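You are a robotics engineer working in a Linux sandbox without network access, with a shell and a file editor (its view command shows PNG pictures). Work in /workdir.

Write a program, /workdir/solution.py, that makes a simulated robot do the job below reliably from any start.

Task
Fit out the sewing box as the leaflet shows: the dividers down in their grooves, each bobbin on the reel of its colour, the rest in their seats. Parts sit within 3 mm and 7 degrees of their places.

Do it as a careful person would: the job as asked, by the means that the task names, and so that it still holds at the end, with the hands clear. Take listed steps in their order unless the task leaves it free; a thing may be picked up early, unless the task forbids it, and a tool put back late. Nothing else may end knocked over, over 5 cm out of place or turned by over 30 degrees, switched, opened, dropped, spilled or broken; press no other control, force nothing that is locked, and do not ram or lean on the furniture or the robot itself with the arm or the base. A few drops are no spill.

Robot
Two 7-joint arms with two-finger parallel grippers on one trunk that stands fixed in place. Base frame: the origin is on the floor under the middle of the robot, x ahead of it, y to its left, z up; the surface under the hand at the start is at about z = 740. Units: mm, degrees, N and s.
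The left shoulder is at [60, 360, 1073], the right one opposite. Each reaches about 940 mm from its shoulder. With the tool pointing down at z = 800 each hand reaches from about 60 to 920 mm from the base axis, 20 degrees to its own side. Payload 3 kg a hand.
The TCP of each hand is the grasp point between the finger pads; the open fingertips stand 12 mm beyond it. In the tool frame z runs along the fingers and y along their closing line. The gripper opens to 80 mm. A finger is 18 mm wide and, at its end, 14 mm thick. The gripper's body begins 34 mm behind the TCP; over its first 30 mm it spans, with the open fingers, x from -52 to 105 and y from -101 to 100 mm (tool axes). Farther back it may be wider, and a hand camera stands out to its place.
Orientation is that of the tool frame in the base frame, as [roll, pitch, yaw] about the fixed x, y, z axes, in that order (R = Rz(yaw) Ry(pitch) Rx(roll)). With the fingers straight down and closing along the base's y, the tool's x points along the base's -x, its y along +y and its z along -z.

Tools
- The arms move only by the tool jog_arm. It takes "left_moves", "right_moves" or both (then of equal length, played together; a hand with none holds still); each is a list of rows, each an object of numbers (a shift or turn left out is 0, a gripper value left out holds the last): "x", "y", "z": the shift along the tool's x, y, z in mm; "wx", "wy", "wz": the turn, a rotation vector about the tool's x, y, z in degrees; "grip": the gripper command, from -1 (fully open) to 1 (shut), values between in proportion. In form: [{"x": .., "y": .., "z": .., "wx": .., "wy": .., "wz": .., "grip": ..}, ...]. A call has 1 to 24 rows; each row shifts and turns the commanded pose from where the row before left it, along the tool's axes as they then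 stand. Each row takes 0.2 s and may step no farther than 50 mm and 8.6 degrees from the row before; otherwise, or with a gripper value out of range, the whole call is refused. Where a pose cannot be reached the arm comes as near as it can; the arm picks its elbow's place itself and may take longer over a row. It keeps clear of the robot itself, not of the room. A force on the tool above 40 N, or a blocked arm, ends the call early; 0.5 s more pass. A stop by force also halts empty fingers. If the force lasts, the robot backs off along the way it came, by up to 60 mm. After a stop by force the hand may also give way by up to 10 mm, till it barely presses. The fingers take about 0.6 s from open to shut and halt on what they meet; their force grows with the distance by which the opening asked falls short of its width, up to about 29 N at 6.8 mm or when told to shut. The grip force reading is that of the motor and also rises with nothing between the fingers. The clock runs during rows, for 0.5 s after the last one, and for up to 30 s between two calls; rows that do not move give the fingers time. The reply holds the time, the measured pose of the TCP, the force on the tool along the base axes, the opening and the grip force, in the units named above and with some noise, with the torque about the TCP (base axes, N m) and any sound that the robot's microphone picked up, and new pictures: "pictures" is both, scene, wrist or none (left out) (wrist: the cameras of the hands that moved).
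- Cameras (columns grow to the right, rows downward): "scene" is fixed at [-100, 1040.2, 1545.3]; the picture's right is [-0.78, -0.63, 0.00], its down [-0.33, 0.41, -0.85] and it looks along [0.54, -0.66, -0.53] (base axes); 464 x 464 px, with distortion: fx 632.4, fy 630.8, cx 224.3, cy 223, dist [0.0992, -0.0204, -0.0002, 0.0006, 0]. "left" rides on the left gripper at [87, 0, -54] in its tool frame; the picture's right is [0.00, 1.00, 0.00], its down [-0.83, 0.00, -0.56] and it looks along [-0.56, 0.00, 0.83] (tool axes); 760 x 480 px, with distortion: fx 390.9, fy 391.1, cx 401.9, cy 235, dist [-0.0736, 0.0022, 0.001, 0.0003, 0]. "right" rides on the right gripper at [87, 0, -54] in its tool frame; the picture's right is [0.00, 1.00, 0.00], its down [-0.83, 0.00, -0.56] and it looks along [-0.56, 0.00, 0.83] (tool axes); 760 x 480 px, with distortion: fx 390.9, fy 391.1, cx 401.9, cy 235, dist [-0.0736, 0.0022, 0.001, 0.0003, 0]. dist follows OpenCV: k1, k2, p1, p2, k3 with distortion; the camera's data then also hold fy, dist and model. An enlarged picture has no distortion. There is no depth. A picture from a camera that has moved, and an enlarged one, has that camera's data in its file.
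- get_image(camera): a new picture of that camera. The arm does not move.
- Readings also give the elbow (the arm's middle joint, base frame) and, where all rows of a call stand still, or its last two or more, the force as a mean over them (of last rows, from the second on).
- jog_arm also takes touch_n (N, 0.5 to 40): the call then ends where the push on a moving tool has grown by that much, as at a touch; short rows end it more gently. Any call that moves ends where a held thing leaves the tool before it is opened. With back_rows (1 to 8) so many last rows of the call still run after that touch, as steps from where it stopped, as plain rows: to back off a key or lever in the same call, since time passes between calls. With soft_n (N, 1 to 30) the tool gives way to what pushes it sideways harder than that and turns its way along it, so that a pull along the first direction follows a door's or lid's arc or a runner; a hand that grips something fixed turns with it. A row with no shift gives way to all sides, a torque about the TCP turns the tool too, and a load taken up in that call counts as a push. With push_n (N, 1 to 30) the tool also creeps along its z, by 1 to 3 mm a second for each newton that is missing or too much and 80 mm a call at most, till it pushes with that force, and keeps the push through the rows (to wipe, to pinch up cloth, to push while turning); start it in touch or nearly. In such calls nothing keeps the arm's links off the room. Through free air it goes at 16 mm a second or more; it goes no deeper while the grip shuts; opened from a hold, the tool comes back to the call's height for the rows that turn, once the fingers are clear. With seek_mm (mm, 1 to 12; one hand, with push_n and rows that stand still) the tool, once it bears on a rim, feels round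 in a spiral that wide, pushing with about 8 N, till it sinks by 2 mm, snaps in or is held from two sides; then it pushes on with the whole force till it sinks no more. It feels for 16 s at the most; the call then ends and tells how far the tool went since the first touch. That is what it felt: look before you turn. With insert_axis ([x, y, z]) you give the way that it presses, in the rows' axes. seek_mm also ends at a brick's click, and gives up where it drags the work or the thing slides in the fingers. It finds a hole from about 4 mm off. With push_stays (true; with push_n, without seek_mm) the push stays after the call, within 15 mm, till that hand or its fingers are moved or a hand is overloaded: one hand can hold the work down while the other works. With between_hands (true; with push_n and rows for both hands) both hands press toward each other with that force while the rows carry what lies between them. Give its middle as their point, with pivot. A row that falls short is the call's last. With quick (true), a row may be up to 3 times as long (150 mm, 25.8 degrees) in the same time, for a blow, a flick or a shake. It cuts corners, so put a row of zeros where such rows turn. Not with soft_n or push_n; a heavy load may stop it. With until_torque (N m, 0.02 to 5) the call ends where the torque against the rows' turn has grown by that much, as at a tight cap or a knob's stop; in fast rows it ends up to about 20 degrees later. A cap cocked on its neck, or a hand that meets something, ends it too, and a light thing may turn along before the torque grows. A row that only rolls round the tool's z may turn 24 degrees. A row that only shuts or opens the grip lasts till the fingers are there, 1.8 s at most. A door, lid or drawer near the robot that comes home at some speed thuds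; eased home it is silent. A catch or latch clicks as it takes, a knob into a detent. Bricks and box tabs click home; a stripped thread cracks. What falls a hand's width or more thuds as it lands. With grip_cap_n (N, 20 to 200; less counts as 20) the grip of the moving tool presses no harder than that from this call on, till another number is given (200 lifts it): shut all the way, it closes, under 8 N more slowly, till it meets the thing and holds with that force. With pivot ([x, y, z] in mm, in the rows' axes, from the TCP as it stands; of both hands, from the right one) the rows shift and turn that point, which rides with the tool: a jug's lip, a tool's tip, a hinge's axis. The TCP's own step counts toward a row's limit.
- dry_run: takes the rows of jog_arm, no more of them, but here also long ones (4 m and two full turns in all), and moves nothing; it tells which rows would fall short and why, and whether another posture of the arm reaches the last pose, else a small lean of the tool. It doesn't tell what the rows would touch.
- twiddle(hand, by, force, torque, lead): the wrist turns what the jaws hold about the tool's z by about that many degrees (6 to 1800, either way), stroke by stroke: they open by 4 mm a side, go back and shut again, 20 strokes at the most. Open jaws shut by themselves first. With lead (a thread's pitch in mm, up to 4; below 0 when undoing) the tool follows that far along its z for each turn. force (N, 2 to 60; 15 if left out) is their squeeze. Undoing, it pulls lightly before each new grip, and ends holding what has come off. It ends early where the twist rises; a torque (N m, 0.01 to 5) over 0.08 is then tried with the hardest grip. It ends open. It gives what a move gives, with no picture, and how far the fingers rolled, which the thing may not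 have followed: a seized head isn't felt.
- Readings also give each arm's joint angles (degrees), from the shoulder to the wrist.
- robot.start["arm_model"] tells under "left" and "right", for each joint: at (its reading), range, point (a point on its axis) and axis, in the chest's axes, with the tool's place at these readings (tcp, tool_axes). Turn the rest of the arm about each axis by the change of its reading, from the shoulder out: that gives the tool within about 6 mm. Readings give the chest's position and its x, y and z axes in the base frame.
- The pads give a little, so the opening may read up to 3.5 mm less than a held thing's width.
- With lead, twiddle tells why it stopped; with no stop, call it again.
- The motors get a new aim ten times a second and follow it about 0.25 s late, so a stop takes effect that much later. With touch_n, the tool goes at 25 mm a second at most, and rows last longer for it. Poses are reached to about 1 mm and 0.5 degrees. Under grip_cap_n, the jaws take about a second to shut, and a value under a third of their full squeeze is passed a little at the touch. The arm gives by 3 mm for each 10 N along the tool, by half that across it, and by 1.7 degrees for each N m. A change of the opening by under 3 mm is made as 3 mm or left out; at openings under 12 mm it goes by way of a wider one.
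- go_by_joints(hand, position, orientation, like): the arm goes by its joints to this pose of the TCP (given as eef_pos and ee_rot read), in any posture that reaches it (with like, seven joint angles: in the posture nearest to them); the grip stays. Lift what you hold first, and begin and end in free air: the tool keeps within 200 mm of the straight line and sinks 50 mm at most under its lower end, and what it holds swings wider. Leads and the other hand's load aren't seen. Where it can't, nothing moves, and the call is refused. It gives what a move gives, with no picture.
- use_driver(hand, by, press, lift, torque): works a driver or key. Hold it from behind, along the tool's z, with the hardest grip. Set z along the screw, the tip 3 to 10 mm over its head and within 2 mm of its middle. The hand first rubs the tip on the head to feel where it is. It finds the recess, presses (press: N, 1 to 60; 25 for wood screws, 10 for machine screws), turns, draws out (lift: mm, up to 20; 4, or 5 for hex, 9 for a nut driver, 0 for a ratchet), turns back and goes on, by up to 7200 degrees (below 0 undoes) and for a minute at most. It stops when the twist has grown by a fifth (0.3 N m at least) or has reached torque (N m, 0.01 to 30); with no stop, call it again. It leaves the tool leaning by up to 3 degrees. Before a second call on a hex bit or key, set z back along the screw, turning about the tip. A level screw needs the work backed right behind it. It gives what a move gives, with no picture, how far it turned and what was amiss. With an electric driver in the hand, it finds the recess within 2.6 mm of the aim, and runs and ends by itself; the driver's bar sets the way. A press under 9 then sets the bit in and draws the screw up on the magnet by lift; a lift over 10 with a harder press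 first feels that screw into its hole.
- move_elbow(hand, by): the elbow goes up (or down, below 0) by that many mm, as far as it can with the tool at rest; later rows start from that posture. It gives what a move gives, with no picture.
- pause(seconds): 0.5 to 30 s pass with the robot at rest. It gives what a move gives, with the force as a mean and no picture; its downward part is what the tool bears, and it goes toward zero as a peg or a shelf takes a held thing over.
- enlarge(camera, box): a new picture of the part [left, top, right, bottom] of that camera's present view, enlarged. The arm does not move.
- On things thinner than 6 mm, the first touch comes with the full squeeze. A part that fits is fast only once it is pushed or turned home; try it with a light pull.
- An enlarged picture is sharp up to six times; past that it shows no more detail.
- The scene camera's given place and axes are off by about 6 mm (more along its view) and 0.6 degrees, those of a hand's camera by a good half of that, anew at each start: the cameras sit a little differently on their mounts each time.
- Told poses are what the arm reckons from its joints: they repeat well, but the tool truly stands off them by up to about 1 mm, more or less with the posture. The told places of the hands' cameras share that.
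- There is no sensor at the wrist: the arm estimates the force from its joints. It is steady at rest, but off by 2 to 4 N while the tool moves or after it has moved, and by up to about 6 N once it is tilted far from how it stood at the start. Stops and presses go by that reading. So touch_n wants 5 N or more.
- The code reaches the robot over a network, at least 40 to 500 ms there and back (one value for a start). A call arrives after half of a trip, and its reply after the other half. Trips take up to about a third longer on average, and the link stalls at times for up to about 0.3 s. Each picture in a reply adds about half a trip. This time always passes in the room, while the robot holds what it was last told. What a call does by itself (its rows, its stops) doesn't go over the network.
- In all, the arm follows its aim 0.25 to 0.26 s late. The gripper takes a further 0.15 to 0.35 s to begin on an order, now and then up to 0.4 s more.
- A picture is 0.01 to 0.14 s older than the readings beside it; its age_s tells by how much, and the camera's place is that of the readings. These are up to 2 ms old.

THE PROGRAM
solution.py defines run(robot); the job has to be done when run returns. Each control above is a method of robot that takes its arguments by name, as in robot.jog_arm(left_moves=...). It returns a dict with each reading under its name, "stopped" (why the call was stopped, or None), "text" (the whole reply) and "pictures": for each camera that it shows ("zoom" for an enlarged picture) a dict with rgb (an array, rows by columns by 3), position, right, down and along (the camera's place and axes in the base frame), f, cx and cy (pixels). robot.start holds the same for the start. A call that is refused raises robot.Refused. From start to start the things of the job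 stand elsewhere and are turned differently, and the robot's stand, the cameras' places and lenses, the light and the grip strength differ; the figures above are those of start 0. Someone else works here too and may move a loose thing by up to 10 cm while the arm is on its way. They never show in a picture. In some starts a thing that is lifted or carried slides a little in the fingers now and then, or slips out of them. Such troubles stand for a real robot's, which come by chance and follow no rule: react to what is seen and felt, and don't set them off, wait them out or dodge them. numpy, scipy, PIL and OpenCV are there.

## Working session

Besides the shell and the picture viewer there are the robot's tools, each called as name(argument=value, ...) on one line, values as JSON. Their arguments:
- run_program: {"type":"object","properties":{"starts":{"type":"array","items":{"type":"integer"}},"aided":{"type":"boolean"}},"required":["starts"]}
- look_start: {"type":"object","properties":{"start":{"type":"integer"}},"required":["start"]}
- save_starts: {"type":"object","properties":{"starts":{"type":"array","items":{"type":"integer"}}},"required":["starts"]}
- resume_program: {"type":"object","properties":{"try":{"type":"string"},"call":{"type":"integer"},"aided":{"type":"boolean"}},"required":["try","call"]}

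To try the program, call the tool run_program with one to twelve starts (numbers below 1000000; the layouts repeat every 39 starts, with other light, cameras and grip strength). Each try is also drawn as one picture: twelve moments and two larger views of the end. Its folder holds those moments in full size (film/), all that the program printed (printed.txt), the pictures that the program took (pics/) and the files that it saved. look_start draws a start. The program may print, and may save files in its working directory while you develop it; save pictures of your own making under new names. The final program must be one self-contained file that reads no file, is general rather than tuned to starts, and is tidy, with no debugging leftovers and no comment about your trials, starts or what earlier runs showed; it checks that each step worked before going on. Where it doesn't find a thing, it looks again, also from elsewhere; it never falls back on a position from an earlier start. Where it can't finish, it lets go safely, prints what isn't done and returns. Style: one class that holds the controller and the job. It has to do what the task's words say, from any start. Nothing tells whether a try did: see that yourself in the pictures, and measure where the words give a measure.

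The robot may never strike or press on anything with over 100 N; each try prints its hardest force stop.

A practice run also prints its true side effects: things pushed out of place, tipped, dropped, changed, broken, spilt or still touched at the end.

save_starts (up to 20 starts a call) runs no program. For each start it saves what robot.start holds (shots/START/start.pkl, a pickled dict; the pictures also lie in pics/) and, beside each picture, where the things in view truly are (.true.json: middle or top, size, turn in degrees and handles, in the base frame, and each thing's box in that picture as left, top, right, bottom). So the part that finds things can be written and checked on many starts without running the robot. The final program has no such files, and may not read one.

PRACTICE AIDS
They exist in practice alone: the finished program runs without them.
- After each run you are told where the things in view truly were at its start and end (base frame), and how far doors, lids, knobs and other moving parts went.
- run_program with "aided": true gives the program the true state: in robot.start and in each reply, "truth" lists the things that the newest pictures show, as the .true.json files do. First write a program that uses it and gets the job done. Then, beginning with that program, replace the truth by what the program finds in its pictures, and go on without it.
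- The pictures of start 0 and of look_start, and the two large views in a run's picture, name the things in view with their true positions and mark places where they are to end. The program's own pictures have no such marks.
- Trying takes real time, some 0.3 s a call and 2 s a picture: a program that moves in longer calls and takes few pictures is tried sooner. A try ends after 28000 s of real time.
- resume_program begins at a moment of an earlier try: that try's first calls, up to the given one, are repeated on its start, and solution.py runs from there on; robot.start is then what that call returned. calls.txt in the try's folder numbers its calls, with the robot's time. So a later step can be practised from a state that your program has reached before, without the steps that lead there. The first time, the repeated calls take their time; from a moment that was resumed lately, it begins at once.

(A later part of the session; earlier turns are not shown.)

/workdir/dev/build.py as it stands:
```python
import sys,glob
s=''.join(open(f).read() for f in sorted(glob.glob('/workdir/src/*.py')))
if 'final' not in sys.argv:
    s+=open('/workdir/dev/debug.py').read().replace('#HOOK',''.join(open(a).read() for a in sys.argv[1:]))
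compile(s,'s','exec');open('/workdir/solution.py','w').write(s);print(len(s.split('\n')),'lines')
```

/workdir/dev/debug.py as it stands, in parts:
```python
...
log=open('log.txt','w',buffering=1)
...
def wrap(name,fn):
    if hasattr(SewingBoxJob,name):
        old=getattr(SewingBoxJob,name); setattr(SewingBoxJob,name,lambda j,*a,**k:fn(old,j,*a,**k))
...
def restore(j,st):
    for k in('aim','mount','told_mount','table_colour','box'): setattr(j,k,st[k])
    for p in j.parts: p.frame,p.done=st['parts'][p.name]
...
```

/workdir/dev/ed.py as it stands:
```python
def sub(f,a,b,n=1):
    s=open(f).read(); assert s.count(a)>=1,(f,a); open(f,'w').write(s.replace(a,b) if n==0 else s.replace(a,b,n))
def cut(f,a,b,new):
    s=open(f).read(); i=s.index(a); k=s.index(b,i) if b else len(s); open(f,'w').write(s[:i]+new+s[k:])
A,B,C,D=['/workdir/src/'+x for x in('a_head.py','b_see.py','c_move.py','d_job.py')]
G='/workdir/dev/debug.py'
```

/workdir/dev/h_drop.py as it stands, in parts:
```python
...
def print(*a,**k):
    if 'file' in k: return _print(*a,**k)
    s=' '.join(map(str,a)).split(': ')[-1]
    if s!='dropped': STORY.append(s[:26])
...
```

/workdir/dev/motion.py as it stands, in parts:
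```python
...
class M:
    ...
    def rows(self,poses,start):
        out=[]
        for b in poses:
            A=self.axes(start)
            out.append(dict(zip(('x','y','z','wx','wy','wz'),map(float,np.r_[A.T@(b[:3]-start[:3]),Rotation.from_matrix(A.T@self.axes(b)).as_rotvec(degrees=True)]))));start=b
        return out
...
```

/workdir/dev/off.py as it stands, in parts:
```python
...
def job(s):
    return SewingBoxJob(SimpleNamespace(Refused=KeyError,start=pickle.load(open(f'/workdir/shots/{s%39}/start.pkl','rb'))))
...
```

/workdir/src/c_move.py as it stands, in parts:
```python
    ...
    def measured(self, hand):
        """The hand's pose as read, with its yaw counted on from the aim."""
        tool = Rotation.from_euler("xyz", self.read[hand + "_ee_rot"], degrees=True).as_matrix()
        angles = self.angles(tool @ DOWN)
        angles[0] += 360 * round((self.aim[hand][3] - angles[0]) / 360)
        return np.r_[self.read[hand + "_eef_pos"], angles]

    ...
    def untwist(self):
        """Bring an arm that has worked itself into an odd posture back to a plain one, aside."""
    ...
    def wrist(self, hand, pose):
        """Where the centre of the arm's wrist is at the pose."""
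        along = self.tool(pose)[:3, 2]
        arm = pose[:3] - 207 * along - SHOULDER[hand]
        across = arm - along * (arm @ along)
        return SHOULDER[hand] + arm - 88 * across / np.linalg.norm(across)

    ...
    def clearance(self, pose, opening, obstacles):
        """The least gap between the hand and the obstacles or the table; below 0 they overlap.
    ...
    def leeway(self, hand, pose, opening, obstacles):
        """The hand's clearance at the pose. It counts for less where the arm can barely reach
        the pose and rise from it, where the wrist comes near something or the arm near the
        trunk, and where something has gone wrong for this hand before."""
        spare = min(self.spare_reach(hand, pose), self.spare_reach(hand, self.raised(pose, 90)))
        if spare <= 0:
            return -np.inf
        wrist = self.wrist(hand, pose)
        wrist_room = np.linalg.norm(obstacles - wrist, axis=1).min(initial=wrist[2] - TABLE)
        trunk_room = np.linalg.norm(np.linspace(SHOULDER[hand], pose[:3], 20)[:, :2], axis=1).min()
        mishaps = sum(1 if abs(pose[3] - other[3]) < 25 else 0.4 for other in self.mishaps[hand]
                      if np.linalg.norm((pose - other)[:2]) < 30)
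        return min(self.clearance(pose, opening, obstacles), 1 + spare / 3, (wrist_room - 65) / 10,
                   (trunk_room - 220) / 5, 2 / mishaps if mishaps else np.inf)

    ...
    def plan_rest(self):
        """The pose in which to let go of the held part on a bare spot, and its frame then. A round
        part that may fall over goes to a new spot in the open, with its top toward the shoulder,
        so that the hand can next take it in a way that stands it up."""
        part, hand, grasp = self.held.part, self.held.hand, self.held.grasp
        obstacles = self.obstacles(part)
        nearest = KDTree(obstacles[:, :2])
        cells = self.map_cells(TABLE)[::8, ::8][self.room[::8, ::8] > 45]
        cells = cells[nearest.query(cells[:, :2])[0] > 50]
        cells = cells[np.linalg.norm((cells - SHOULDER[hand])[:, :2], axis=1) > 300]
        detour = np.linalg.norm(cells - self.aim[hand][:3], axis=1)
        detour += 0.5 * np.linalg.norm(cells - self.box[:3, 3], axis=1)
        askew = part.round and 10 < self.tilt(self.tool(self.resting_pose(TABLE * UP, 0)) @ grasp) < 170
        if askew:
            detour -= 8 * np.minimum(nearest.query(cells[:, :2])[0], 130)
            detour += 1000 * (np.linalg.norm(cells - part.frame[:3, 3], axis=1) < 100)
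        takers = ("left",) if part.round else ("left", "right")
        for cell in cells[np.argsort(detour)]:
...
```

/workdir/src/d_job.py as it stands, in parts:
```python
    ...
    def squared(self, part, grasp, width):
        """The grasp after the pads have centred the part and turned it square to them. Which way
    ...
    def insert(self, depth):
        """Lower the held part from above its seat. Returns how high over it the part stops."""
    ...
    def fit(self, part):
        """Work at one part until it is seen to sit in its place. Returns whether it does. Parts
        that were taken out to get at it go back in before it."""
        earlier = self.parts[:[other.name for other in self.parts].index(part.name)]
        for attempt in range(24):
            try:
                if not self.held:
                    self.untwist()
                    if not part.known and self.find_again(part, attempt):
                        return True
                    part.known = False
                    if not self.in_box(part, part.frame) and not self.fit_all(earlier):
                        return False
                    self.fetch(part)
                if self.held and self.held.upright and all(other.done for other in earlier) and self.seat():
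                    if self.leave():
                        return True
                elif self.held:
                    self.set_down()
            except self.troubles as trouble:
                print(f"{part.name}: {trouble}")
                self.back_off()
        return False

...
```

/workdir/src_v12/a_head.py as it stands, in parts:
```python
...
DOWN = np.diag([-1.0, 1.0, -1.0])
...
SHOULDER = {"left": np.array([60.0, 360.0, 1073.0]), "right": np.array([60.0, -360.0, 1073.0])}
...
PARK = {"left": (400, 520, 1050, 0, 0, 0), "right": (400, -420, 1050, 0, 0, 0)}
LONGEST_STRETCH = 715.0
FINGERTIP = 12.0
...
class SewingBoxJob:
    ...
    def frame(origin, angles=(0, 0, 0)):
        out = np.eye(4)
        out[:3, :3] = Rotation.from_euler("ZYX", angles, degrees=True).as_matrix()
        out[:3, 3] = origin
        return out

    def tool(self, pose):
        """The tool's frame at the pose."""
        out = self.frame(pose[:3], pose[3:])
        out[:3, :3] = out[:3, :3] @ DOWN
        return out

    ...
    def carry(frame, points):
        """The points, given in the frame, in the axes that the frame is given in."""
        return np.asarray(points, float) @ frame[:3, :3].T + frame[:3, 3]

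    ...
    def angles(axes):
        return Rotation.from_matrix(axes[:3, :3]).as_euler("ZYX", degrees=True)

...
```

```bash
cd /workdir; awk '/===== thimble/,0' runs/055_start32/log.txt | grep -v align | cut -c1-190 | sed -n 1,90p
```

```text
===== thimble 227
#228 t681.5 r n15  p[476.1, -190.5, 820.6] r[-179.6, 0.1, 177.0] F[1.3, 0.4, -0.1] T[0.01, 0.03, 0.17] w32.5  
      take thimble right [ 474.89 -191.09  759.     -3.28   -0.      0.  ] 33.0
#229 t682.6 r n2  p[474.4, -191.0, 803.5] r[180.0, -0.2, 176.5] F[0.2, 2.2, 0.7] T[-0.16, -0.15, 0.2] w32.5  
#230 t686.1 r n14 {'touch_n': 8} p[475.2, -190.6, 759.1] r[180.0, -0.2, 176.5] F[1.3, 0.2, -0.7] T[0.03, 0.02, 0.34] w32.5  
#231 t687.3 r n1  p[475.1, -190.6, 759.1] r[180.0, -0.2, 176.5] F[1.2, 0.1, -0.8] T[0.04, 0.02, 0.34] w18.9  
#232 t688.3 r n2  p[474.3, -191.2, 804.4] r[179.9, 0.0, 176.5] F[3.7, 0.8, -1.9] T[-0.01, 0.38, -0.05] w18.9  
#233 t689.4 r n2  p[474.9, -191.3, 842.4] r[179.9, 0.1, 176.5] F[2.3, 0.8, -0.3] T[-0.09, 0.13, 0.04] w18.9  
    DROP thimble 0.28
#234 t690.4 r n2  p[502.7, -134.4, 842.2] r[-179.9, -0.2, -172.3] F[1.1, 1.2, -2.5] T[-0.11, -0.15, 0.15] w30.9  
#235 t691.5 r n1  p[502.8, -134.8, 842.2] r[180.0, -0.1, -171.8] F[1.2, 1.4, -2.6] T[-0.14, -0.15, 0.19] w36.9  
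#236 t692.9 r n4  p[503.3, -135.0, 913.0] r[180.0, -0.1, -171.8] F[1.6, 0.9, -2.1] T[-0.01, -0.02, -0.12] w36.9  
#237 t696.8 r n16  p[399.6, -421.2, 1049.0] r[179.7, 0.2, -179.8] F[3.5, 0.4, 0.8] T[0.0, 0.28, 0.09] w36.9  
#238 t702.0 l n21  p[431.9, 6.8, 1013.3] r[-179.9, -10.0, -145.5] F[-0.3, 1.5, -0.5] T[-0.26, -0.02, -0.15] w80.1  
#239 t705.8 l n15  p[427.2, 92.6, 1012.9] r[-179.8, -9.6, 144.4] F[0.8, 0.1, -1.1] T[-0.02, 0.07, -0.04] w80.1  
#240 t709.5 l n15  p[505.6, 124.7, 1012.7] r[-179.8, -9.8, 74.5] F[0.8, -0.3, -0.7] T[-0.17, 0.08, 0.07] w80.1  
#241 t715.6 l n20  p[399.9, 520.1, 1050.4] r[179.9, 0.2, -179.9] F[0.1, -0.7, 0.2] T[0.08, -0.11, -0.07] w80.1  
#242 t719.9 r n16  p[453.3, -89.8, 990.5] r[-179.9, -9.2, 136.9] F[2.9, 0.1, -0.6] T[-0.02, 0.17, 0.08] w80.1  
#243 t723.6 r n15  p[443.2, -167.0, 990.2] r[179.9, -9.3, -153.1] F[3.8, 0.5, -1.2] T[0.0, 0.41, -0.01] w80.1  
#244 t727.4 r n15  p[512.3, -202.5, 990.1] r[-180.0, -9.4, -83.1] F[1.9, 0.3, 0.4] T[-0.22, 0.09, 0.01] w80.1  
#245 t738.6 r n24  p[491.2, -217.7, 911.3] r[-179.8, -22.3, 129.1] F[3.0, 2.7, 0.5] T[-0.05, 0.25, 0.35] w80.1  
#246 t739.6 r n2  p[491.2, -217.7, 911.3] r[-179.8, -22.3, 129.1] F[3.0, 2.7, 0.5] T[-0.05, 0.25, 0.35] w80.1  
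#247 t743.4 r n15  p[493.5, -210.7, 911.9] r[179.8, -22.0, -160.9] F[2.8, 1.2, -0.5] T[-0.25, 0.2, -0.01] w80.1  
#248 t747.1 r n15  p[487.3, -205.0, 911.8] r[-180.0, -22.1, -91.0] F[1.7, 2.6, -1.4] T[-0.39, 0.02, 0.06] w80.1  
    found thimble [ 487. -209.  752.] tilt 155
      take thimble right [ 486.58 -207.78  754.09  -83.28    0.      0.  ] 32.7
#249 t757.4 r n24  p[486.2, -207.3, 838.8] r[-179.9, -2.0, 111.0] F[2.5, 1.6, 0.2] T[-0.06, 0.19, 0.19] w32.3  
#250 t759.2 r n6  p[486.1, -208.3, 798.8] r[-179.9, 0.3, 96.6] F[2.7, 1.3, 0.5] T[-0.08, 0.1, 0.04] w32.3  
#251 t762.7 r n14 {'touch_n': 8} p[486.3, -207.7, 754.5] r[-179.9, 0.3, 96.6] F[1.4, 0.7, 0.0] T[0.1, 0.1, 0.3] w32.3  
#252 t764.1 r n1  p[486.4, -207.6, 754.6] r[179.6, 0.1, 96.6] F[1.9, 0.9, -0.1] T[0.12, 0.03, 0.29] w20.1  
#253 t765.1 r n2  p[486.5, -208.4, 799.2] r[180.0, -0.3, 96.6] F[2.3, -0.5, -0.1] T[0.25, 0.12, -0.02] w20.1  
    set_down
#254 t769.6 r n19  p[401.1, -259.5, 865.6] r[-179.9, 0.0, -168.5] F[3.7, 0.4, -2.9] T[0.08, 0.25, 0.12] w20.1  
#255 t772.2 r n10  p[401.8, -260.1, 780.8] r[179.8, -47.9, -168.0] F[1.8, 1.1, -0.7] T[-0.19, 0.21, 0.16] w20.1  
#256 t776.3 r n17 {'touch_n': 7} p[401.7, -260.2, 755.5] r[179.8, -47.9, -168.0] F[1.4, 1.0, -0.4] T[-0.08, 0.23, 0.19] w20.1  
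#257 t777.5 r n1  p[401.4, -259.4, 755.5] r[179.8, -47.9, -168.0] F[0.3, 0.8, -1.7] T[-0.18, 0.17, 0.11] w27.0  
#258 t780.4 r n11  p[401.9, -259.4, 864.7] r[-179.7, 0.0, -168.2] F[2.8, 0.5, -2.1] T[0.05, 0.14, 0.02] w27.0  
#259 t783.6 r n13  p[399.6, -419.9, 1049.5] r[179.9, -0.2, -179.8] F[3.7, 0.2, -0.9] T[0.03, 0.32, 0.01] w27.0  
#260 t788.5 l n21  p[432.2, 6.3, 1012.8] r[179.9, -9.5, -145.8] F[0.4, 0.8, -0.3] T[-0.22, 0.05, -0.12] w80.1  
#261 t792.3 l n15  p[427.4, 92.2, 1012.8] r[179.9, -9.4, 144.5] F[0.4, 0.1, -0.3] T[0.01, -0.04, -0.1] w80.1  
#262 t796.0 l n15  p[505.8, 125.7, 1012.9] r[-179.7, -9.7, 74.6] F[0.8, -0.8, -0.7] T[0.03, 0.07, -0.14] w80.1  
#263 t802.3 l n20  p[399.6, 520.1, 1050.0] r[180.0, -0.1, 179.8] F[-0.4, -1.4, -1.4] T[0.06, -0.02, -0.01] w80.1  
#264 t806.4 r n14  p[359.6, -205.5, 989.7] r[-180.0, -9.1, 126.4] F[2.1, -0.2, -1.0] T[0.14, 0.01, 0.17] w79.7  
#265 t810.1 r n15  p[335.9, -279.5, 989.9] r[-180.0, -8.8, -163.6] F[2.9, 1.0, -0.5] T[0.0, 0.32, 0.04] w79.7  
#266 t813.9 r n15  p[397.1, -327.9, 989.7] r[179.9, -9.1, -93.4] F[2.5, 1.0, -0.9] T[-0.23, 0.26, -0.06] w79.7  
#267 t825.8 r n24  p[367.8, -211.6, 901.1] r[179.9, 0.7, 126.9] F[3.2, 1.3, -0.1] T[0.04, 0.01, 0.21] w79.7  
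#268 t829.6 r n15  p[348.5, -273.8, 900.3] r[-179.9, 0.7, -163.3] F[3.2, 1.9, -1.5] T[-0.04, 0.19, 0.08] w79.7  
#269 t833.4 r n15  p[400.0, -313.6, 900.9] r[179.9, 0.9, -93.2] F[2.3, 0.3, -2.1] T[0.02, 0.16, 0.03] w79.7  
    found thimble [ 402. -258.  750.] tilt 90
      take thimble right [ 399.95 -258.7   756.85   16.74  -20.      0.  ] 32.7
#270 t845.0 r n17  p[399.9, -259.3, 802.1] r[179.8, 20.0, -163.3] F[3.1, 2.8, 0.4] T[-0.03, 0.23, 0.16] w33.2  
#271 t847.0 r n14 {'touch_n': 8} p[401.1, -259.1, 781.1] r[179.9, 19.7, -163.2] F[3.4, -1.3, -1.4] T[0.38, 0.2, 0.33] w33.2  
#272 t848.9 r n19 {'touch_n': 12} p[401.8, -259.1, 776.3] r[179.9, 19.6, -163.3] F[3.4, -0.1, 0.3] T[0.15, 0.18, 0.35] w33.2  
#273 t849.9 r n1  p[401.9, -259.3, 776.3] r[179.4, 19.4, -163.4] F[4.2, 0.4, -0.1] T[0.23, 0.32, 0.24] w39.3  
#274 t851.5 r n4  p[402.5, -260.5, 846.6] r[179.5, 19.4, -163.5] F[0.6, 3.1, -1.0] T[-0.06, -0.1, -0.13] w39.3  
#275 t854.7 r n14  p[401.8, -335.5, 941.7] r[179.6, 10.4, -171.0] F[1.3, 0.8, -1.7] T[0.05, 0.09, -0.08] w39.3  
#276 t855.5 r n3  p[401.8, -335.7, 943.8] r[179.6, 10.3, -171.0] F[2.2, 0.2, -2.3] T[0.16, 0.13, -0.11] w39.3  
    by joints right [-6.3, -35.6, -3.6, 155.6, -2.4, 60.0, -7.8]
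#277 t860.6 r n0 {'hand': 'right', 'position': (400, -420, 1050), 'orientation': (180, 0, 180), 'like': [2.5, -15.9, 4.6, 145.0, 1.6, 50.8, 5.9]} p[399.8, -420.1, 1049.7] r[179.9, 0.0, 179.8
#278 t865.5 l n21  p[432.4, 6.5, 1012.6] r[-179.9, -9.6, -145.7] F[0.0, -0.7, -1.0] T[-0.07, 0.05, -0.07] w80.1  
#279 t869.2 l n15  p[427.1, 91.5, 1012.7] r[-179.9, -9.6, 144.7] F[0.2, 0.0, -0.2] T[-0.03, -0.2, -0.16] w80.1  
#280 t873.0 l n15  p[505.6, 125.2, 1013.4] r[180.0, -9.7, 74.8] F[0.5, -0.6, -1.3] T[-0.07, 0.01, 0.03] w80.1  
#281 t879.3 l n20  p[400.0, 519.8, 1050.3] r[-179.9, 0.0, 179.7] F[-0.2, -0.7, -1.1] T[0.08, 0.03, -0.18] w80.1  
#282 t883.4 r n14  p[360.6, -204.3, 989.6] r[-179.9, -9.1, 126.7] F[3.7, 0.8, -1.7] T[0.04, 0.2, 0.06] w79.9  
#283 t887.1 r n15  p[337.9, -278.2, 989.9] r[-179.7, -9.4, -163.6] F[2.6, 1.5, -0.5] T[-0.08, 0.29, 0.0] w79.9  
#284 t890.9 r n15  p[398.8, -325.5, 990.5] r[179.8, -9.1, -93.4] F[2.3, 0.9, -1.0] T[-0.13, 0.19, -0.08] w79.9  
#285 t900.8 r n23  p[383.7, -233.6, 908.9] r[-179.9, -9.4, 127.1] F[2.7, 0.4, -0.7] T[0.1, 0.19, 0.23] w79.9  
#286 t904.5 r n15  p[374.2, -265.8, 908.6] r[179.9, -9.0, -163.0] F[2.8, 1.1, -0.5] T[-0.04, 0.35, -0.06] w79.9  
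#287 t908.3 r n15  p[401.1, -286.4, 908.9] r[-180.0, -9.2, -93.5] F[2.2, 0.9, -0.1] T[-0.16, 0.19, -0.02] w79.9  
    found thimble [ 403. -259.  750.] tilt 90
      take thimble right [ 400.34 -259.4   757.48  196.74   40.      0.  ] 32.8
#288 t921.3 r n23  p[400.5, -259.6, 803.1] r[-180.0, -40.2, 16.8] F[1.5, 1.1, -0.4] T[0.11, 0.12, 0.16] w32.5  
#289 t924.8 r n14 {'touch_n': 8} p[400.9, -259.0, 759.5] r[179.8, -39.6, 16.9] F[2.1, -0.5, -0.2] T[0.33, 0.04, 0.27] w32.5  
#290 t926.0 r n1  p[400.9, -258.9, 759.5] r[179.8, -39.6, 16.9] F[2.1, -0.5, -0.3] T[0.32, 0.04, 0.27] w19.6  
#291 t927.0 r n2  p[399.7, -260.1, 801.7] r[-180.0, -40.1, 16.8] F[2.4, -1.9, -0.6] T[0.42, 0.12, 0.28] w19.6  
    set_down
#292 t931.5 r n13  p[325.5, -197.4, 870.9] r[-180.0, -0.2, 26.8] F[3.8, 0.4, -2.4] T[0.2, 0.25, 0.14] w19.4  
#293 t932.5 r n7  p[325.7, -197.1, 870.9] r[179.9, 1.3, 26.8] F[2.8, -0.3, -0.4] T[0.1, 0.11, 0.03] w19.4  
#294 t933.3 r n4  p[326.5, -197.1, 880.3] r[-180.0, 0.7, 26.8] F[3.6, 1.8, -2.0] T[-0.03, 0.33, -0.02] w19.4  
    set_down
#295 t935.6 r n8  p[325.7, -156.9, 871.6] r[-179.9, 0.1, 26.7] F[3.7, -0.3, -0.8] T[0.13, 0.17, 0.01] w19.4  
#296 t936.5 r n7  p[325.8, -156.5, 870.9] r[-179.9, 0.6, 26.6] F[2.4, 0.5, -1.8] T[-0.01, 0.11, -0.01] w19.4  
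#297 t937.3 r n4  p[324.5, -157.0, 873.9] r[-179.8, 0.1, 26.7] F[2.3, 0.3, -1.3] T[0.15, 0.21, -0.18] w19.4  
    set_down
#298 t938.8 r n8  p[335.7, -152.6, 874.0] r[-179.8, -0.4, 26.6] F[1.8, 0.6, -1.6] T[-0.07, 0.09, 0.1] w19.4  
#299 t939.6 r n4  p[334.9, -153.4, 875.9] r[-179.8, -0.9, 26.6] F[0.2, -0.9, 0.2] T[0.22, -0.07, -0.08] w19.4  
    set_down
#300 t941.4 r n20  p[338.5, -143.3, 876.8] r[-179.2, -1.4, 25.1] F[1.3, -0.8, -1.1] T[0.17, -0.14, -0.11] w19.4  
#301 t942.3 r n4  p[337.1, -143.0, 879.6] r[-179.2, -1.8, 25.1] F[2.1, 0.3, -1.9] T[0.13, 0.1, 0.06] w19.4  
    set_down
```

```bash
cd /workdir && cat > dev/t65.py <<'E'
# wrist-shoulder distance of all logged poses
import sys,re; sys.path.insert(0,'/workdir/dev')
from off import *
j=job(0);rows=[]
for f in sorted(glob.glob('/workdir/runs/0*/log.txt')):
    if int(f.split('/')[-2][:3])<19: continue
    for l in open(f):
        m=re.match(r'#(\d+) t\S+ (\w) n(\d+) .*?p\[(.*?)\] r\[(.*?)\]',l)
        if not m: continue
        h='left' if m[2]=='l' else 'right';p=np.array(eval(m[4]));r=np.array(eval(m[5]))
        T=Rotation.from_euler('xyz',r,degrees=True).as_matrix();pose=np.r_[p,j.angles(T@DOWN)]
        w=j.wrist(h,pose)-SHOULDER[h]
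        rows.append((np.linalg.norm(w),np.linalg.norm(w[:2]),w[2],f.split('/')[-2],int(m[1]),h[0],pose.round()))
d=np.array([r[0] for r in rows]);print(len(d),np.histogram(d,[0,200,210,220,225,230,235,240,245,250,260,270,280,300,330,2000]))
seen={}
for r in sorted(rows,key=lambda r:r[0]):
    if r[0]<262 and seen.setdefault(r[3],0)<3:
        seen[r[3]]+=1;print(round(r[0]),round(r[1]),round(r[2]),*r[3:])
E
python3 dev/t65.py; awk '/===== needle/,0' runs/055_start8/log.txt | grep -v align | cut -c1-150 | sed -n 1,16p;  awk '/===== thimble/,0' runs/055_start32/log.txt | grep -v align | cut -c1-110 | sed -n '91,$p' | grep '^#' | awk 'NR%3==0'
```

```text
28904 (array([   29,    19,    18,    13,    15,    19,    34,    23,    39,    87,    59,   196,   422,  1768, 26163]), array([   0,  200,  210,  220,  225,  230,  235,  240,  245,  250,  260,  270,  280,  300,  330, 2000]))
149 129 -74 028_start5 192 l [331. 300. 830. -75.   0.  22.]
172 172 8 033_start25 206 l [ 313.  316.  873. -161.   -1.    0.]
174 131 -114 028_start5 189 l [331. 299. 789. -75.   0.  21.]
174 174 -4 033_start25 208 l [ 301.  256.  862. -158.    0.    0.]
175 175 -3 033_start25 212 l [ 301.  256.  862. -158.   -0.   -0.]
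179 116 136 035_start33 379 l [244. 391. 997.  71.   9.  -0.]
179 117 135 035_start33 385 l [245. 384. 997.  69.   9.   0.]
179 118 135 035_start33 391 l [245. 385. 997.  69.   9.   0.]
187 132 -132 028_start5 190 l [331. 300. 770. -75.   0.  21.]
197 194 33 055_start32 129 r [ 276. -175.  901.   41.   -1.   -0.]
206 206 -8 028_start3 64 l [337. 257. 859.   8.  -1.   0.]
206 204 -34 038_start744 46 l [320. 228. 832. -67.   0.   0.]
207 206 -18 028_start3 65 l [336. 257. 848.   8.  -0.  -0.]
207 204 -35 041_start3 43 l [320. 227. 831. -67.   0.   0.]
207 207 2 028_start3 132 l [336. 257. 868. -22.   0.  -0.]
207 207 -7 041_start3 81 l [336. 256. 859.   8.   0.   0.]
207 206 -17 041_start3 85 l [335. 256. 849.   8.   0.   0.]
208 208 1 038_start744 147 l [338. 255. 867. -22.  -0.  -0.]
208 208 -16 038_start744 89 l [336. 257. 849.   8.   0.   0.]
213 211 33 055_start32 268 r [ 348. -274.  900.   17.   -1.   -0.]
214 205 -60 055_start32 274 r [ 402. -260.  847.   16.  -19.    1.]
219 188 -112 033_start28 164 l [385. 343. 785. -52.   0.  22.]
219 218 23 044_start1 610 l [359. 300. 888. -30.   0.  -0.]
220 218 23 044_start1 606 l [360. 300. 889. -30.   0.  -0.]
222 219 -35 038_start624 43 l [349. 256. 831.  55.  -0.   0.]
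224 222 -34 033_start27 247 l [354. 262. 832. -74.   0.   0.]
225 223 -35 037_start456 66 l [355. 261. 832. -73.  -0.  -0.]
227 224 35 044_start1 475 l [327. 196. 902. -32.  -0.  -0.]
228 224 39 044_start36 239 l [356. 258. 906. -19.  -0.  -0.]
228 219 -64 038_start624 44 l [349. 256. 802.  55.  -0.   0.]
231 222 -62 033_start27 249 l [355. 261. 804. -74.   0.   0.]
231 222 -64 037_start456 67 l [354. 262. 802. -73.  -0.  -0.]
231 223 -62 033_start27 248 l [355. 261. 804. -74.   0.   0.]
231 188 -134 033_start28 166 l [385. 342. 762. -52.   0.  22.]
231 188 -134 033_start28 165 l [385. 342. 762. -52.   0.  22.]
232 232 -6 030_start20 320 r [ 372. -292.  860.   60.    0.    0.]
233 231 -30 028_start35 94 l [310. 160. 837. -40.  -0.   0.]
234 232 -28 049_start3038 118 l [312. 162. 838. -39.   0.   0.]
235 232 34 044_start11 179 l [381. 338. 901.  -3.  -0.  -0.]
235 233 -34 037_start168 61 l [359. 245. 832. -94.   0.  -0.]
235 234 -28 030_start20 315 r [ 374. -291.  837.   60.    0.    0.]
236 232 -44 030_start20 316 r [ 372. -293.  822.   60.    0.    0.]
236 232 -44 049_start3038 119 l [311. 161. 822. -39.   0.   0.]
236 232 -43 049_start3038 122 l [311. 162. 822. -39.   0.   0.]
237 233 -44 028_start35 98 l [311. 160. 822. -40.   0.   0.]
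237 233 -45 028_start35 95 l [311. 161. 821. -40.   0.   0.]
240 234 -51 037_start296 229 l [348. 215. 815. -24.   0.  -0.]
240 240 -4 033_start24 42 l [360. 224. 863.  76.   0.  -0.]
241 233 -63 037_start168 62 l [359. 245. 802. -94.   0.  -0.]
242 239 -34 037_start496 43 l [317. 156. 832. -97.  -0.   0.]
242 240 -34 038_start986 46 l [384. 307. 832.  82.  -0.  -0.]
243 243 -3 033_start24 46 l [361. 224. 862.  76.   0.   0.]
244 235 -66 037_start296 233 l [347. 213. 800. -24.   0.  -0.]
244 222 101 033_start24 55 l [331. 312. 955. -11.   9.   0.]
244 235 -66 037_start296 230 l [348. 213. 800. -24.   0.  -0.]
245 243 -35 044_start11 47 l [386. 306. 831.  82.  -0.   0.]
247 244 -35 042_start11 46 l [388. 306. 831.  82.  -0.   0.]
248 240 -63 037_start496 44 l [317. 156. 803. -97.  -0.  -0.]
249 240 -63 038_start986 47 l [384. 307. 803.  82.  -0.  -0.]
250 250 -12 038_start664 67 l [371. 227. 854.  45.  -0.  -0.]
250 227 105 032_start22 55 l [333. 293. 960. -14.   9.   0.]
250 247 -42 042_start1 289 l [362. 214. 824.  15.  -0.   0.]
251 243 -63 044_start11 48 l [386. 306. 803.  82.  -0.   0.]
251 251 2 037_start496 336 l [342. 171. 869. -31.  -0.  -0.]
252 249 -34 038_start664 68 l [371. 228. 832.  45.  -0.  -0.]
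252 252 -3 032_start22 42 l [ 357.  194.  863. -105.    0.    0.]
252 252 -11 042_start1 74 l [372. 227. 855.  45.   0.   0.]
252 244 -63 042_start11 47 l [388. 305. 803.  82.  -0.   0.]
252 250 -34 055_start1 70 l [371. 228. 832.  45.  -0.   0.]
253 253 -4 032_start22 46 l [ 358.  193.  862. -105.   -0.    0.]
254 252 -34 042_start1 75 l [373. 228. 832.  45.   0.   0.]
257 255 -33 037_start456 261 l [394. 292. 832. -23.   1.  -0.]
258 250 -64 038_start664 69 l [371. 228. 802.  45.  -0.  -0.]
258 258 5 055_start22 307 l [323. 136. 871. -44.   0.  -0.]
258 251 -63 055_start1 71 l [371. 228. 803.  45.  -0.   0.]
258 258 4 055_start22 303 l [325. 137. 870. -45.   0.  -0.]
260 255 53 055_start1 69 l [375. 227. 919.  37.  -0.   0.]
===== needle tube 275
#276 t901.0 l n16  p[400.2, 520.4, 1049.7] r[-179.8, -0.2, 179.6] F[0.2, -0.7, -0.5] T[-0.09, -0.18, 0.12] w25.9  
#277 t907.3 r n24  p[741.3, -50.8, 883.4] r[179.9, -8.6, -8.6] F[-3.2, -2.3, -1.3] T[0.27, -0.28, 0.07] w31.9  
#278 t908.6 r n7  p[759.5, -33.3, 875.8] r[-179.8, -9.3, -0.2] F[-3.2, -1.7, -0.4] T[0.11, -0.37, -0.25] w31.9  
#279 t910.3 r n1  p[759.5, -32.8, 875.9] r[-179.8, -9.3, -0.2] F[-3.5, -1.2, -0.6] T[0.09, -0.38, -0.24] w37.9  
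#280 t911.9 r n4  p[759.7, -34.2, 928.4] r[-179.8, -9.3, -0.3] F[-1.9, 1.4, -1.0] T[-0.16, -0.19, -0.04] w37.9  
#281 t917.8 r n24  p[414.0, -402.1, 1044.9] r[179.9, -0.3, -172.5] F[-3.0, -0.5, -0.7] T[0.13, -0.28, -0.12] w37.9  
#282 t919.7 r n5  p[400.4, -419.7, 1050.1] r[180.0, 0.0, -179.9] F[-3.1, -0.2, -1.2] T[-0.02, -0.3, -0.04] w37.9  
#283 t920.7 r n1  p[400.4, -419.7, 1050.1] r[180.0, 0.0, -179.9] F[-3.2, -0.2, -1.2] T[-0.03, -0.32, -0.04] w37.9  
    by joints right [-24.0, -36.5, 13.5, 155.5, 9.0, 60.4, -17.7]
#284 t924.4 r n0 {'hand': 'right', 'position': (400, -420, 1050), 'orientation': (180, 0, 180), 'like': [17.8, 14.8, 4.2, 103.9, -1.2, 61.3, 22.5]} p[
#285 t929.7 l n18  p[618.2, 193.2, 1006.0] r[179.9, -9.1, -119.6] F[-1.0, 0.9, -1.4] T[-0.32, -0.16, 0.02] w80.0  
#286 t933.8 l n15  p[578.8, 270.9, 1005.8] r[179.9, -9.3, 170.5] F[0.2, 0.1, -0.1] T[-0.28, -0.1, 0.21] w80.0  
#287 t937.9 l n15  p[638.2, 334.3, 1006.2] r[-180.0, -9.1, 100.3] F[-0.9, 0.2, -1.1] T[-0.38, -0.41, 0.16] w80.0  
#288 t944.0 l n17  p[400.3, 520.0, 1050.2] r[-179.9, 0.0, 179.7] F[1.2, 0.4, -1.6] T[-0.13, -0.07, 0.15] w80.0  
#289 t949.7 r n22  p[724.1, 29.7, 989.7] r[180.0, -9.8, 136.2] F[-3.1, -1.1, 0.4] T[0.12, -0.24, -0.03] w80.0  
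#304 t947.9 r n18  p[344.8, -123.1, 882.9] r[-178.9, -3.3, 21.5] F[3.7, 0.1, -1.3] T[0.21, 0.08, -0.07] w19.4 
#307 t958.8 r n20  p[354.1, -93.9, 880.0] r[-178.3, -4.5, 14.4] F[3.5, 1.5, -1.0] T[-0.03, 0.11, -0.08] w19.4 
#310 t968.1 r n20  p[358.8, -77.5, 883.1] r[-177.3, -5.8, 9.2] F[2.8, 1.3, -0.2] T[-0.04, 0.09, 0.17] w19.4  
#313 t977.5 r n4  p[363.4, -61.6, 886.0] r[-176.4, -6.5, 4.1] F[2.6, 0.9, -2.5] T[0.18, 0.07, 0.06] w19.4  
#316 t989.6 r n19  p[371.5, -37.3, 880.3] r[-175.2, -7.5, -3.4] F[2.2, -1.0, -1.2] T[0.39, 0.1, 0.03] w19.4  
#319 t998.4 r n18  p[375.3, -22.6, 883.3] r[-173.8, -8.1, -8.0] F[1.8, -1.3, -0.1] T[0.29, 0.12, 0.07] w19.4  
#322 t1007.4 r n4  p[379.5, -8.5, 886.3] r[-172.1, -8.5, -13.3] F[2.6, 0.5, -1.0] T[0.17, 0.06, 0.13] w19.4  
```

```bash
cd /workdir && PYTHONPATH=dev python3 - <<'E'
from ed import *
sub(C,'''        the pose and rise from it, where the wrist comes near something or the arm near the
        trunk, and where something has gone wrong for this hand before."""''',
'''        the pose and rise from it or has to fold up, where the wrist comes near something or the
        arm near the trunk, and where something has gone wrong for this hand before."""''')
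sub(C,'''        trunk_room = np''','''        fold_room = max(np.linalg.norm((wrist - SHOULDER[hand])[:2]) - SHORTEST_STRETCH, 0)
        trunk_room = np''')
sub(C,'''        return min(self.clearance(pose, opening, obstacles), 1 + spare / 3, (wrist_room - 65) / 10,
                   (trunk_room - 220) / 5, 2 / mishaps if mishaps else np.inf)''',
'''        return min(self.clearance(pose, opening, obstacles), 1 + spare / 3, 1 + fold_room / 12,
                   (wrist_room - 65) / 10, (trunk_room - 220) / 5, 2 / mishaps if mishaps else np.inf)''')
sub(A,'LONGEST_STRETCH = 715.0','SHORTEST_STRETCH, LONGEST_STRETCH = 200.0, 715.0  # from the shoulder to the wrist')
sub(C,'SHOULDER[hand])[:, :2], axis=1) > 300]','SHOULDER[hand])[:, :2], axis=1) > 350]')
sub(D,'''                if not self.held:
                    self.untwist()
''','''                self.untwist()
                if not self.held:
''')
E
python3 - <<'E'
import pickle
s=open('/workdir/runs/055_start32/s227.pkl','rb').read()
import zlib,base64
b=base64.b64encode(zlib.compress(s)).decode();print(len(b))
open('/workdir/dev/h_stuck.py','w').write(f'''
import zlib,base64
def w_run9(old,j):
    st,j.table,j.room,j.clutter=pickle.loads(zlib.decompress(base64.b64decode("{b}")));restore(j,st)
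    j.aim={{h:np.zeros(6) for h in SHOULDER}};j.aim={{h:j.measured(h) for h in SHOULDER}}
    print(j.read['right_joint angles'],j.aim)
    p=[q for q in j.parts if q.name=='thimble'][0]
    f=j.frame((0,0,0),(196.74,90,0));f[:3,3]=np.array([403,-259,750.])-j.carry(f,p.middle);p.frame=f
    g=j.squared(p,np.linalg.inv(j.tool(np.array([400.9,-258.9,759.5,196.9,39.6,0])))@f,19.6)
    j.held=SimpleNamespace(part=p,hand='right',grasp=g,width=19.6,upright=False)
    print('fit',j.fit(p))
wrap('run',w_run9)
''')
E
python3 dev/build.py dev/h_stuck.py
```

```text
142220
1888 lines
```

resume_program(try="055_start32", call=301, aided=true)

```text
start 32: the program ran to its end; ended at 942 s after 0 calls; force stops 0; side effects: sew thimble is still touched; picture: runs/056_start32/film.png
truly, at the start (base frame, mm): sewing box middle [491.0, 53.0, 774.0], turned -4.0 degrees; long divider middle [690.0, 389.0, 759.0], turned -3.0 degrees; short divider middle [689.0, 353.0, 759.0], turned -3.0 degrees; short divider middle [687.0, 317.0, 759.0], turned -3.0 degrees; red cotton reel middle [567.0, -106.0, 760.0], turned -78.0 degrees; red bobbin middle [755.0, -110.0, 746.0], turned 147.0 degrees; yellow cotton reel middle [345.0, -82.0, 760.0], turned -122.0 degrees; yellow bobbin middle [557.0, -156.0, 746.0], turned -25.0 degrees; green cotton reel middle [385.0, -195.0, 760.0], turned -145.0 degrees; green bobbin middle [722.0, -191.0, 746.0], turned 18.0 degrees; blue cotton reel middle [624.0, 186.0, 760.0], turned 151.0 degrees; blue bobbin middle [577.0, -376.0, 746.0], turned 129.0 degrees; purple cotton reel middle [727.0, 2.0, 760.0], turned 0.0 degrees; purple bobbin middle [419.0, -130.0, 746.0], turned -88.0 degrees; needle tube middle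 [516.0, -160.0, 772.0], turned 16.0 degrees; round tape measure middle [606.0, -232.0, 750.0], turned 165.0 degrees
truly, at the end (base frame, mm): sewing box middle [490.0, 53.0, 774.0], turned -3.0 degrees; long divider middle [490.0, 53.0, 765.0], turned -3.0 degrees; short divider middle [446.0, 56.0, 765.0], turned -93.0 degrees; short divider middle [535.0, 51.0, 765.0], turned -93.0 degrees; red cotton reel middle [384.0, 99.0, 772.0], turned -93.0 degrees; red bobbin middle [384.0, 99.0, 798.0], turned 173.0 degrees; yellow cotton reel middle [425.0, 97.0, 772.0], turned -91.0 degrees; yellow bobbin middle [425.0, 97.0, 798.0], turned 64.0 degrees; green cotton reel middle [472.0, 94.0, 772.0], turned -151.0 degrees; green bobbin middle [472.0, 94.0, 798.0], turned 47.0 degrees; blue cotton reel middle [561.0, 89.0, 772.0], turned 166.0 degrees; blue bobbin middle [561.0, 89.0, 798.0], turned 151.0 degrees; purple cotton reel middle [602.0, 86.0, 772.0], turned 6.0 degrees; needle tube middle [516.0, -160.0, 772.0], turned 16.0 degrees; round tape measure middle [606.0, -232.0, 750.0], turned 165.0 degrees; tomato pincushion middle [666.0, -320.0, 762.0], turned 173.0 degrees
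Traceback (most recent call last):
  File "solution.py", line 1885, in run
    try: SewingBoxJob(R).run()
         ~~~~~~~~~~~~^^^
  File "solution.py", line 89, in __init__
    camera = self.camera_frame(robot.start["pictures"][hand])
                               ~~~~~~~~~~~~~~~~~~~~~~~^^^^^^
KeyError: 'left'
#0 end 0 cpu 1
```

```bash
cd /workdir && cat >> dev/h_stuck.py <<'E'
def w_init9(old,j,robot):
    robot.start={**robot.start,'pictures':{h:dict(position=np.zeros(3),right=np.eye(3)[0],down=np.eye(3)[1],along=np.eye(3)[2]) for h in SHOULDER}}
    robot.start['right_joint angles0']=0
    old(j,robot)
    robot.start['right_joint angles']=[2.5, -15.9, 4.6, 145.0, 1.6, 50.8, 5.9]
wrap('__init__',w_init9)
E
python3 dev/build.py dev/h_stuck.py; grep -n "robot.start" src/*.py
```

```text
1894 lines
src/a_head.py:84:        self.read = dict(robot.start)
src/a_head.py:89:            camera = self.camera_frame(robot.start["pictures"][hand])
src/c_move.py:104:                    like=self.robot.start[hand + "_joint angles"]))
```

resume_program(try="055_start32", call=301, aided=true)

```text
start 32: the program ran to its end; ended at 999 s after 70 calls; force stops 0; side effects: sew thimble is still touched; picture: runs/057_start32/film.png
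truly, at the start (base frame, mm): sewing box middle [491.0, 53.0, 774.0], turned -4.0 degrees; long divider middle [690.0, 389.0, 759.0], turned -3.0 degrees; short divider middle [689.0, 353.0, 759.0], turned -3.0 degrees; short divider middle [687.0, 317.0, 759.0], turned -3.0 degrees; red cotton reel middle [567.0, -106.0, 760.0], turned -78.0 degrees; red bobbin middle [755.0, -110.0, 746.0], turned 147.0 degrees; yellow cotton reel middle [345.0, -82.0, 760.0], turned -122.0 degrees; yellow bobbin middle [557.0, -156.0, 746.0], turned -25.0 degrees; green cotton reel middle [385.0, -195.0, 760.0], turned -145.0 degrees; green bobbin middle [722.0, -191.0, 746.0], turned 18.0 degrees; blue cotton reel middle [624.0, 186.0, 760.0], turned 151.0 degrees; blue bobbin middle [577.0, -376.0, 746.0], turned 129.0 degrees; purple cotton reel middle [727.0, 2.0, 760.0], turned 0.0 degrees; purple bobbin middle [419.0, -130.0, 746.0], turned -88.0 degrees; needle tube middle [516.0, -160.0, 772.0], turned 16.0 degrees; round tape measure middle [606.0, -232.0, 750.0], turned 165.0 degrees
truly, at the end (base frame, mm): sewing box middle [490.0, 53.0, 774.0], turned -3.0 degrees; long divider middle [490.0, 53.0, 765.0], turned -3.0 degrees; short divider middle [446.0, 56.0, 765.0], turned -93.0 degrees; short divider middle [535.0, 51.0, 765.0], turned -93.0 degrees; red cotton reel middle [384.0, 99.0, 772.0], turned -93.0 degrees; red bobbin middle [384.0, 99.0, 798.0], turned 173.0 degrees; yellow cotton reel middle [425.0, 97.0, 772.0], turned -91.0 degrees; yellow bobbin middle [425.0, 97.0, 798.0], turned 64.0 degrees; green cotton reel middle [472.0, 94.0, 772.0], turned -151.0 degrees; green bobbin middle [472.0, 94.0, 798.0], turned 47.0 degrees; blue cotton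 reel middle [561.0, 89.0, 772.0], turned 166.0 degrees; blue bobbin middle [561.0, 89.0, 798.0], turned 151.0 degrees; purple cotton reel middle [602.0, 86.0, 772.0], turned 6.0 degrees; purple bobbin middle [602.0, 87.0, 798.0], turned -83.0 degrees; needle tube middle [516.0, -160.0, 772.0], turned 16.0 degrees; round tape measure middle [606.0, -232.0, 750.0], turned 165.0 degrees
[-111.4, -15.1, 144.2, 134.1, -162.7, -32.8, -5.7] {'left': array([ 400.4,  520. , 1050. ,   -0.3,    0. ,   -0.1]), 'right': array([ 336.9, -143.1,  879.9, -154.9,    1.8,   -0.8])}
thimble: it found no way there; nothing moved
thimble: it found no way there; nothing moved
thimble: it found no way there; nothing moved
thimble: it found no way there; nothing moved
thimble: it found no way there; nothing moved
thimble: it found no way there; nothing moved
thimble: it found no way there; nothing moved
thimble: it found no way there; nothing moved
thimble: it found no way there; nothing moved
thimble: it found no way there; nothing moved
thimble: it found no way there; nothing moved
thimble: it found no way there; nothing moved
thimble: it found no way there; nothing moved
thimble: it found no way there; nothing moved
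thimble: it found no way there; nothing moved
#30 set_down
thimble: the right hand did not get through: it fell short
thimble: it found no way there; nothing moved
thimble: it found no way there; nothing moved
thimble: it found no way there; nothing moved
thimble: it found no way there; nothing moved
thimble: it found no way there; nothing moved
thimble: it found no way there; nothing moved
thimble: it found no way there; nothing moved
thimble: it found no way there; nothing moved
#47 thimble False 999 s
fit False
#47 end 998.8 cpu 2
```

```bash
cd /workdir && grep '^#' runs/057_start32/log.txt | cut -c1-120 | head -12; cat > solution.py <<'E'
import numpy as np
from scipy.spatial.transform import Rotation as R
LIKE=[2.5, -15.9, 4.6, 145.0, 1.6, 50.8, 5.9]
def show(t,r): print(t,r['right_eef_pos'],r['right_ee_rot'],r['right_joint angles'],r['right_width'],r.get('stopped'))
def run(robot):
    r=robot.start;show('start',r)
    for like in (LIKE,None):
        for pos,rot in (((400,-420,1050),(180,0,180)),((500,-360,1100),(180,0,180)),((600,-200,1050),(180,0,180)),((600,-200,1050),r['right_ee_rot']),((450,-100,1100),r['right_ee_rot']),((550,-100,1200),(180,0,180)),((700,-360,1150),(180,0,180))):
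            try:
                o=robot.go_by_joints(hand='right',position=pos,orientation=rot,**({'like':like} if like else {}))
                show(('OK',pos,rot,bool(like)),o)
                o=robot.go_by_joints(hand='right',position=(400,-420,1050),orientation=(180,0,180),like=LIKE)
                show('park',o);return
            except robot.Refused as e: print('refused',pos,rot,bool(like),e)
E
```

```text
#1 t943.9 r n24  p[341.1, -157.6, 890.6] r[-179.2, -2.9, 33.2] F[2.5, -1.1, -1.4] T[0.32, 0.16, 0.04] w19.4  
#2 t944.7 r n4  p[341.0, -157.6, 892.6] r[-179.2, -3.4, 33.2] F[3.2, -0.9, -0.2] T[0.28, 0.31, -0.02] w19.4  
#3 t946.2 r n24  p[342.0, -168.1, 896.7] r[-179.3, -3.4, 38.6] F[4.2, 0.9, -0.7] T[0.06, 0.46, 0.1] w19.4  
#4 t947.0 r n4  p[342.1, -168.2, 899.2] r[-179.2, -4.0, 38.6] F[2.4, 0.8, -0.3] T[0.09, 0.32, 0.0] w19.4  
#5 t948.5 r n24  p[343.3, -175.2, 901.9] r[-179.2, -4.0, 42.6] F[0.8, -0.9, -1.3] T[0.22, 0.12, -0.06] w19.4  
#6 t949.3 r n4  p[342.2, -175.8, 903.7] r[-179.4, -4.5, 42.6] F[0.6, -0.1, -0.6] T[0.17, 0.03, -0.02] w19.4  
#7 t950.9 r n23  p[343.9, -181.4, 905.7] r[-179.5, -5.0, 45.9] F[2.0, 2.9, -0.1] T[-0.08, 0.12, 0.07] w19.4  
#8 t951.9 r n4  p[344.0, -181.1, 915.5] r[-179.8, -5.9, 46.0] F[1.5, 0.6, -1.5] T[0.06, 0.01, -0.03] w19.4  
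#9 t953.3 r n23  p[344.1, -183.1, 916.0] r[-180.0, -6.1, 46.9] F[3.0, 0.0, 0.5] T[0.01, 0.19, 0.04] w19.4  
#10 t954.2 r n3  p[343.6, -183.1, 917.1] r[-179.9, -6.2, 46.8] F[3.0, -0.7, -0.2] T[0.12, 0.21, 0.03] w19.4  
#11 t955.6 r n23  p[344.0, -184.9, 917.9] r[179.9, -6.5, 47.7] F[4.4, -1.3, -0.9] T[0.31, 0.41, -0.03] w19.4  
#12 t956.5 r n3  p[344.1, -185.1, 918.9] r[179.9, -6.5, 47.7] F[3.5, -1.2, -0.7] T[0.25, 0.35, 0.02] w19.4  
```

resume_program(try="055_start32", call=301, aided=true)

```text
start 32: the program ran to its end; ended at 944 s after 14 calls; force stops 0; side effects: sew thimble is still touched; picture: runs/058_start32/film.png
truly, at the start (base frame, mm): sewing box middle [491.0, 53.0, 774.0], turned -4.0 degrees; long divider middle [690.0, 389.0, 759.0], turned -3.0 degrees; short divider middle [689.0, 353.0, 759.0], turned -3.0 degrees; short divider middle [687.0, 317.0, 759.0], turned -3.0 degrees; red cotton reel middle [567.0, -106.0, 760.0], turned -78.0 degrees; red bobbin middle [755.0, -110.0, 746.0], turned 147.0 degrees; yellow cotton reel middle [345.0, -82.0, 760.0], turned -122.0 degrees; yellow bobbin middle [557.0, -156.0, 746.0], turned -25.0 degrees; green cotton reel middle [385.0, -195.0, 760.0], turned -145.0 degrees; green bobbin middle [722.0, -191.0, 746.0], turned 18.0 degrees; blue cotton reel middle [624.0, 186.0, 760.0], turned 151.0 degrees; blue bobbin middle [577.0, -376.0, 746.0], turned 129.0 degrees; purple cotton reel middle [727.0, 2.0, 760.0], turned 0.0 degrees; purple bobbin middle [419.0, -130.0, 746.0], turned -88.0 degrees; needle tube middle [516.0, -160.0, 772.0], turned 16.0 degrees; round tape measure middle [606.0, -232.0, 750.0], turned 165.0 degrees
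truly, at the end (base frame, mm): sewing box middle [490.0, 53.0, 774.0], turned -3.0 degrees; long divider middle [490.0, 53.0, 765.0], turned -3.0 degrees; short divider middle [446.0, 56.0, 765.0], turned -93.0 degrees; short divider middle [535.0, 51.0, 765.0], turned -93.0 degrees; red cotton reel middle [384.0, 99.0, 772.0], turned -93.0 degrees; red bobbin middle [384.0, 99.0, 798.0], turned 173.0 degrees; yellow cotton reel middle [425.0, 97.0, 772.0], turned -91.0 degrees; yellow bobbin middle [425.0, 97.0, 798.0], turned 64.0 degrees; green cotton reel middle [472.0, 94.0, 772.0], turned -151.0 degrees; green bobbin middle [472.0, 94.0, 798.0], turned 47.0 degrees; blue cotton reel middle [561.0, 89.0, 772.0], turned 166.0 degrees; blue bobbin middle [561.0, 89.0, 798.0], turned 151.0 degrees; purple cotton reel middle [602.0, 86.0, 772.0], turned 6.0 degrees; purple bobbin middle [602.0, 87.0, 798.0], turned -83.0 degrees; needle tube middle [516.0, -160.0, 772.0], turned 16.0 degrees; round tape measure middle [606.0, -232.0, 750.0], turned 165.0 degrees
start [336.9, -143.1, 879.9] [-179.2, -1.8, 25.1] [-111.4, -15.1, 144.2, 134.1, -162.7, -32.8, -5.7] 19.4 None
refused (400, -420, 1050) (180, 0, 180) True it found no way there; nothing moved
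refused (500, -360, 1100) (180, 0, 180) True it found no way there; nothing moved
refused (600, -200, 1050) (180, 0, 180) True it found no way there; nothing moved
refused (600, -200, 1050) [-179.2, -1.8, 25.1] True it found no way there; nothing moved
refused (450, -100, 1100) [-179.2, -1.8, 25.1] True it found no way there; nothing moved
refused (550, -100, 1200) (180, 0, 180) True it found no way there; nothing moved
refused (700, -360, 1150) (180, 0, 180) True it found no way there; nothing moved
refused (400, -420, 1050) (180, 0, 180) False it found no way there; nothing moved
refused (500, -360, 1100) (180, 0, 180) False it found no way there; nothing moved
refused (600, -200, 1050) (180, 0, 180) False it found no way there; nothing moved
refused (600, -200, 1050) [-179.2, -1.8, 25.1] False it found no way there; nothing moved
refused (450, -100, 1100) [-179.2, -1.8, 25.1] False it found no way there; nothing moved
refused (550, -100, 1200) (180, 0, 180) False it found no way there; nothing moved
refused (700, -360, 1150) (180, 0, 180) False it found no way there; nothing moved
```

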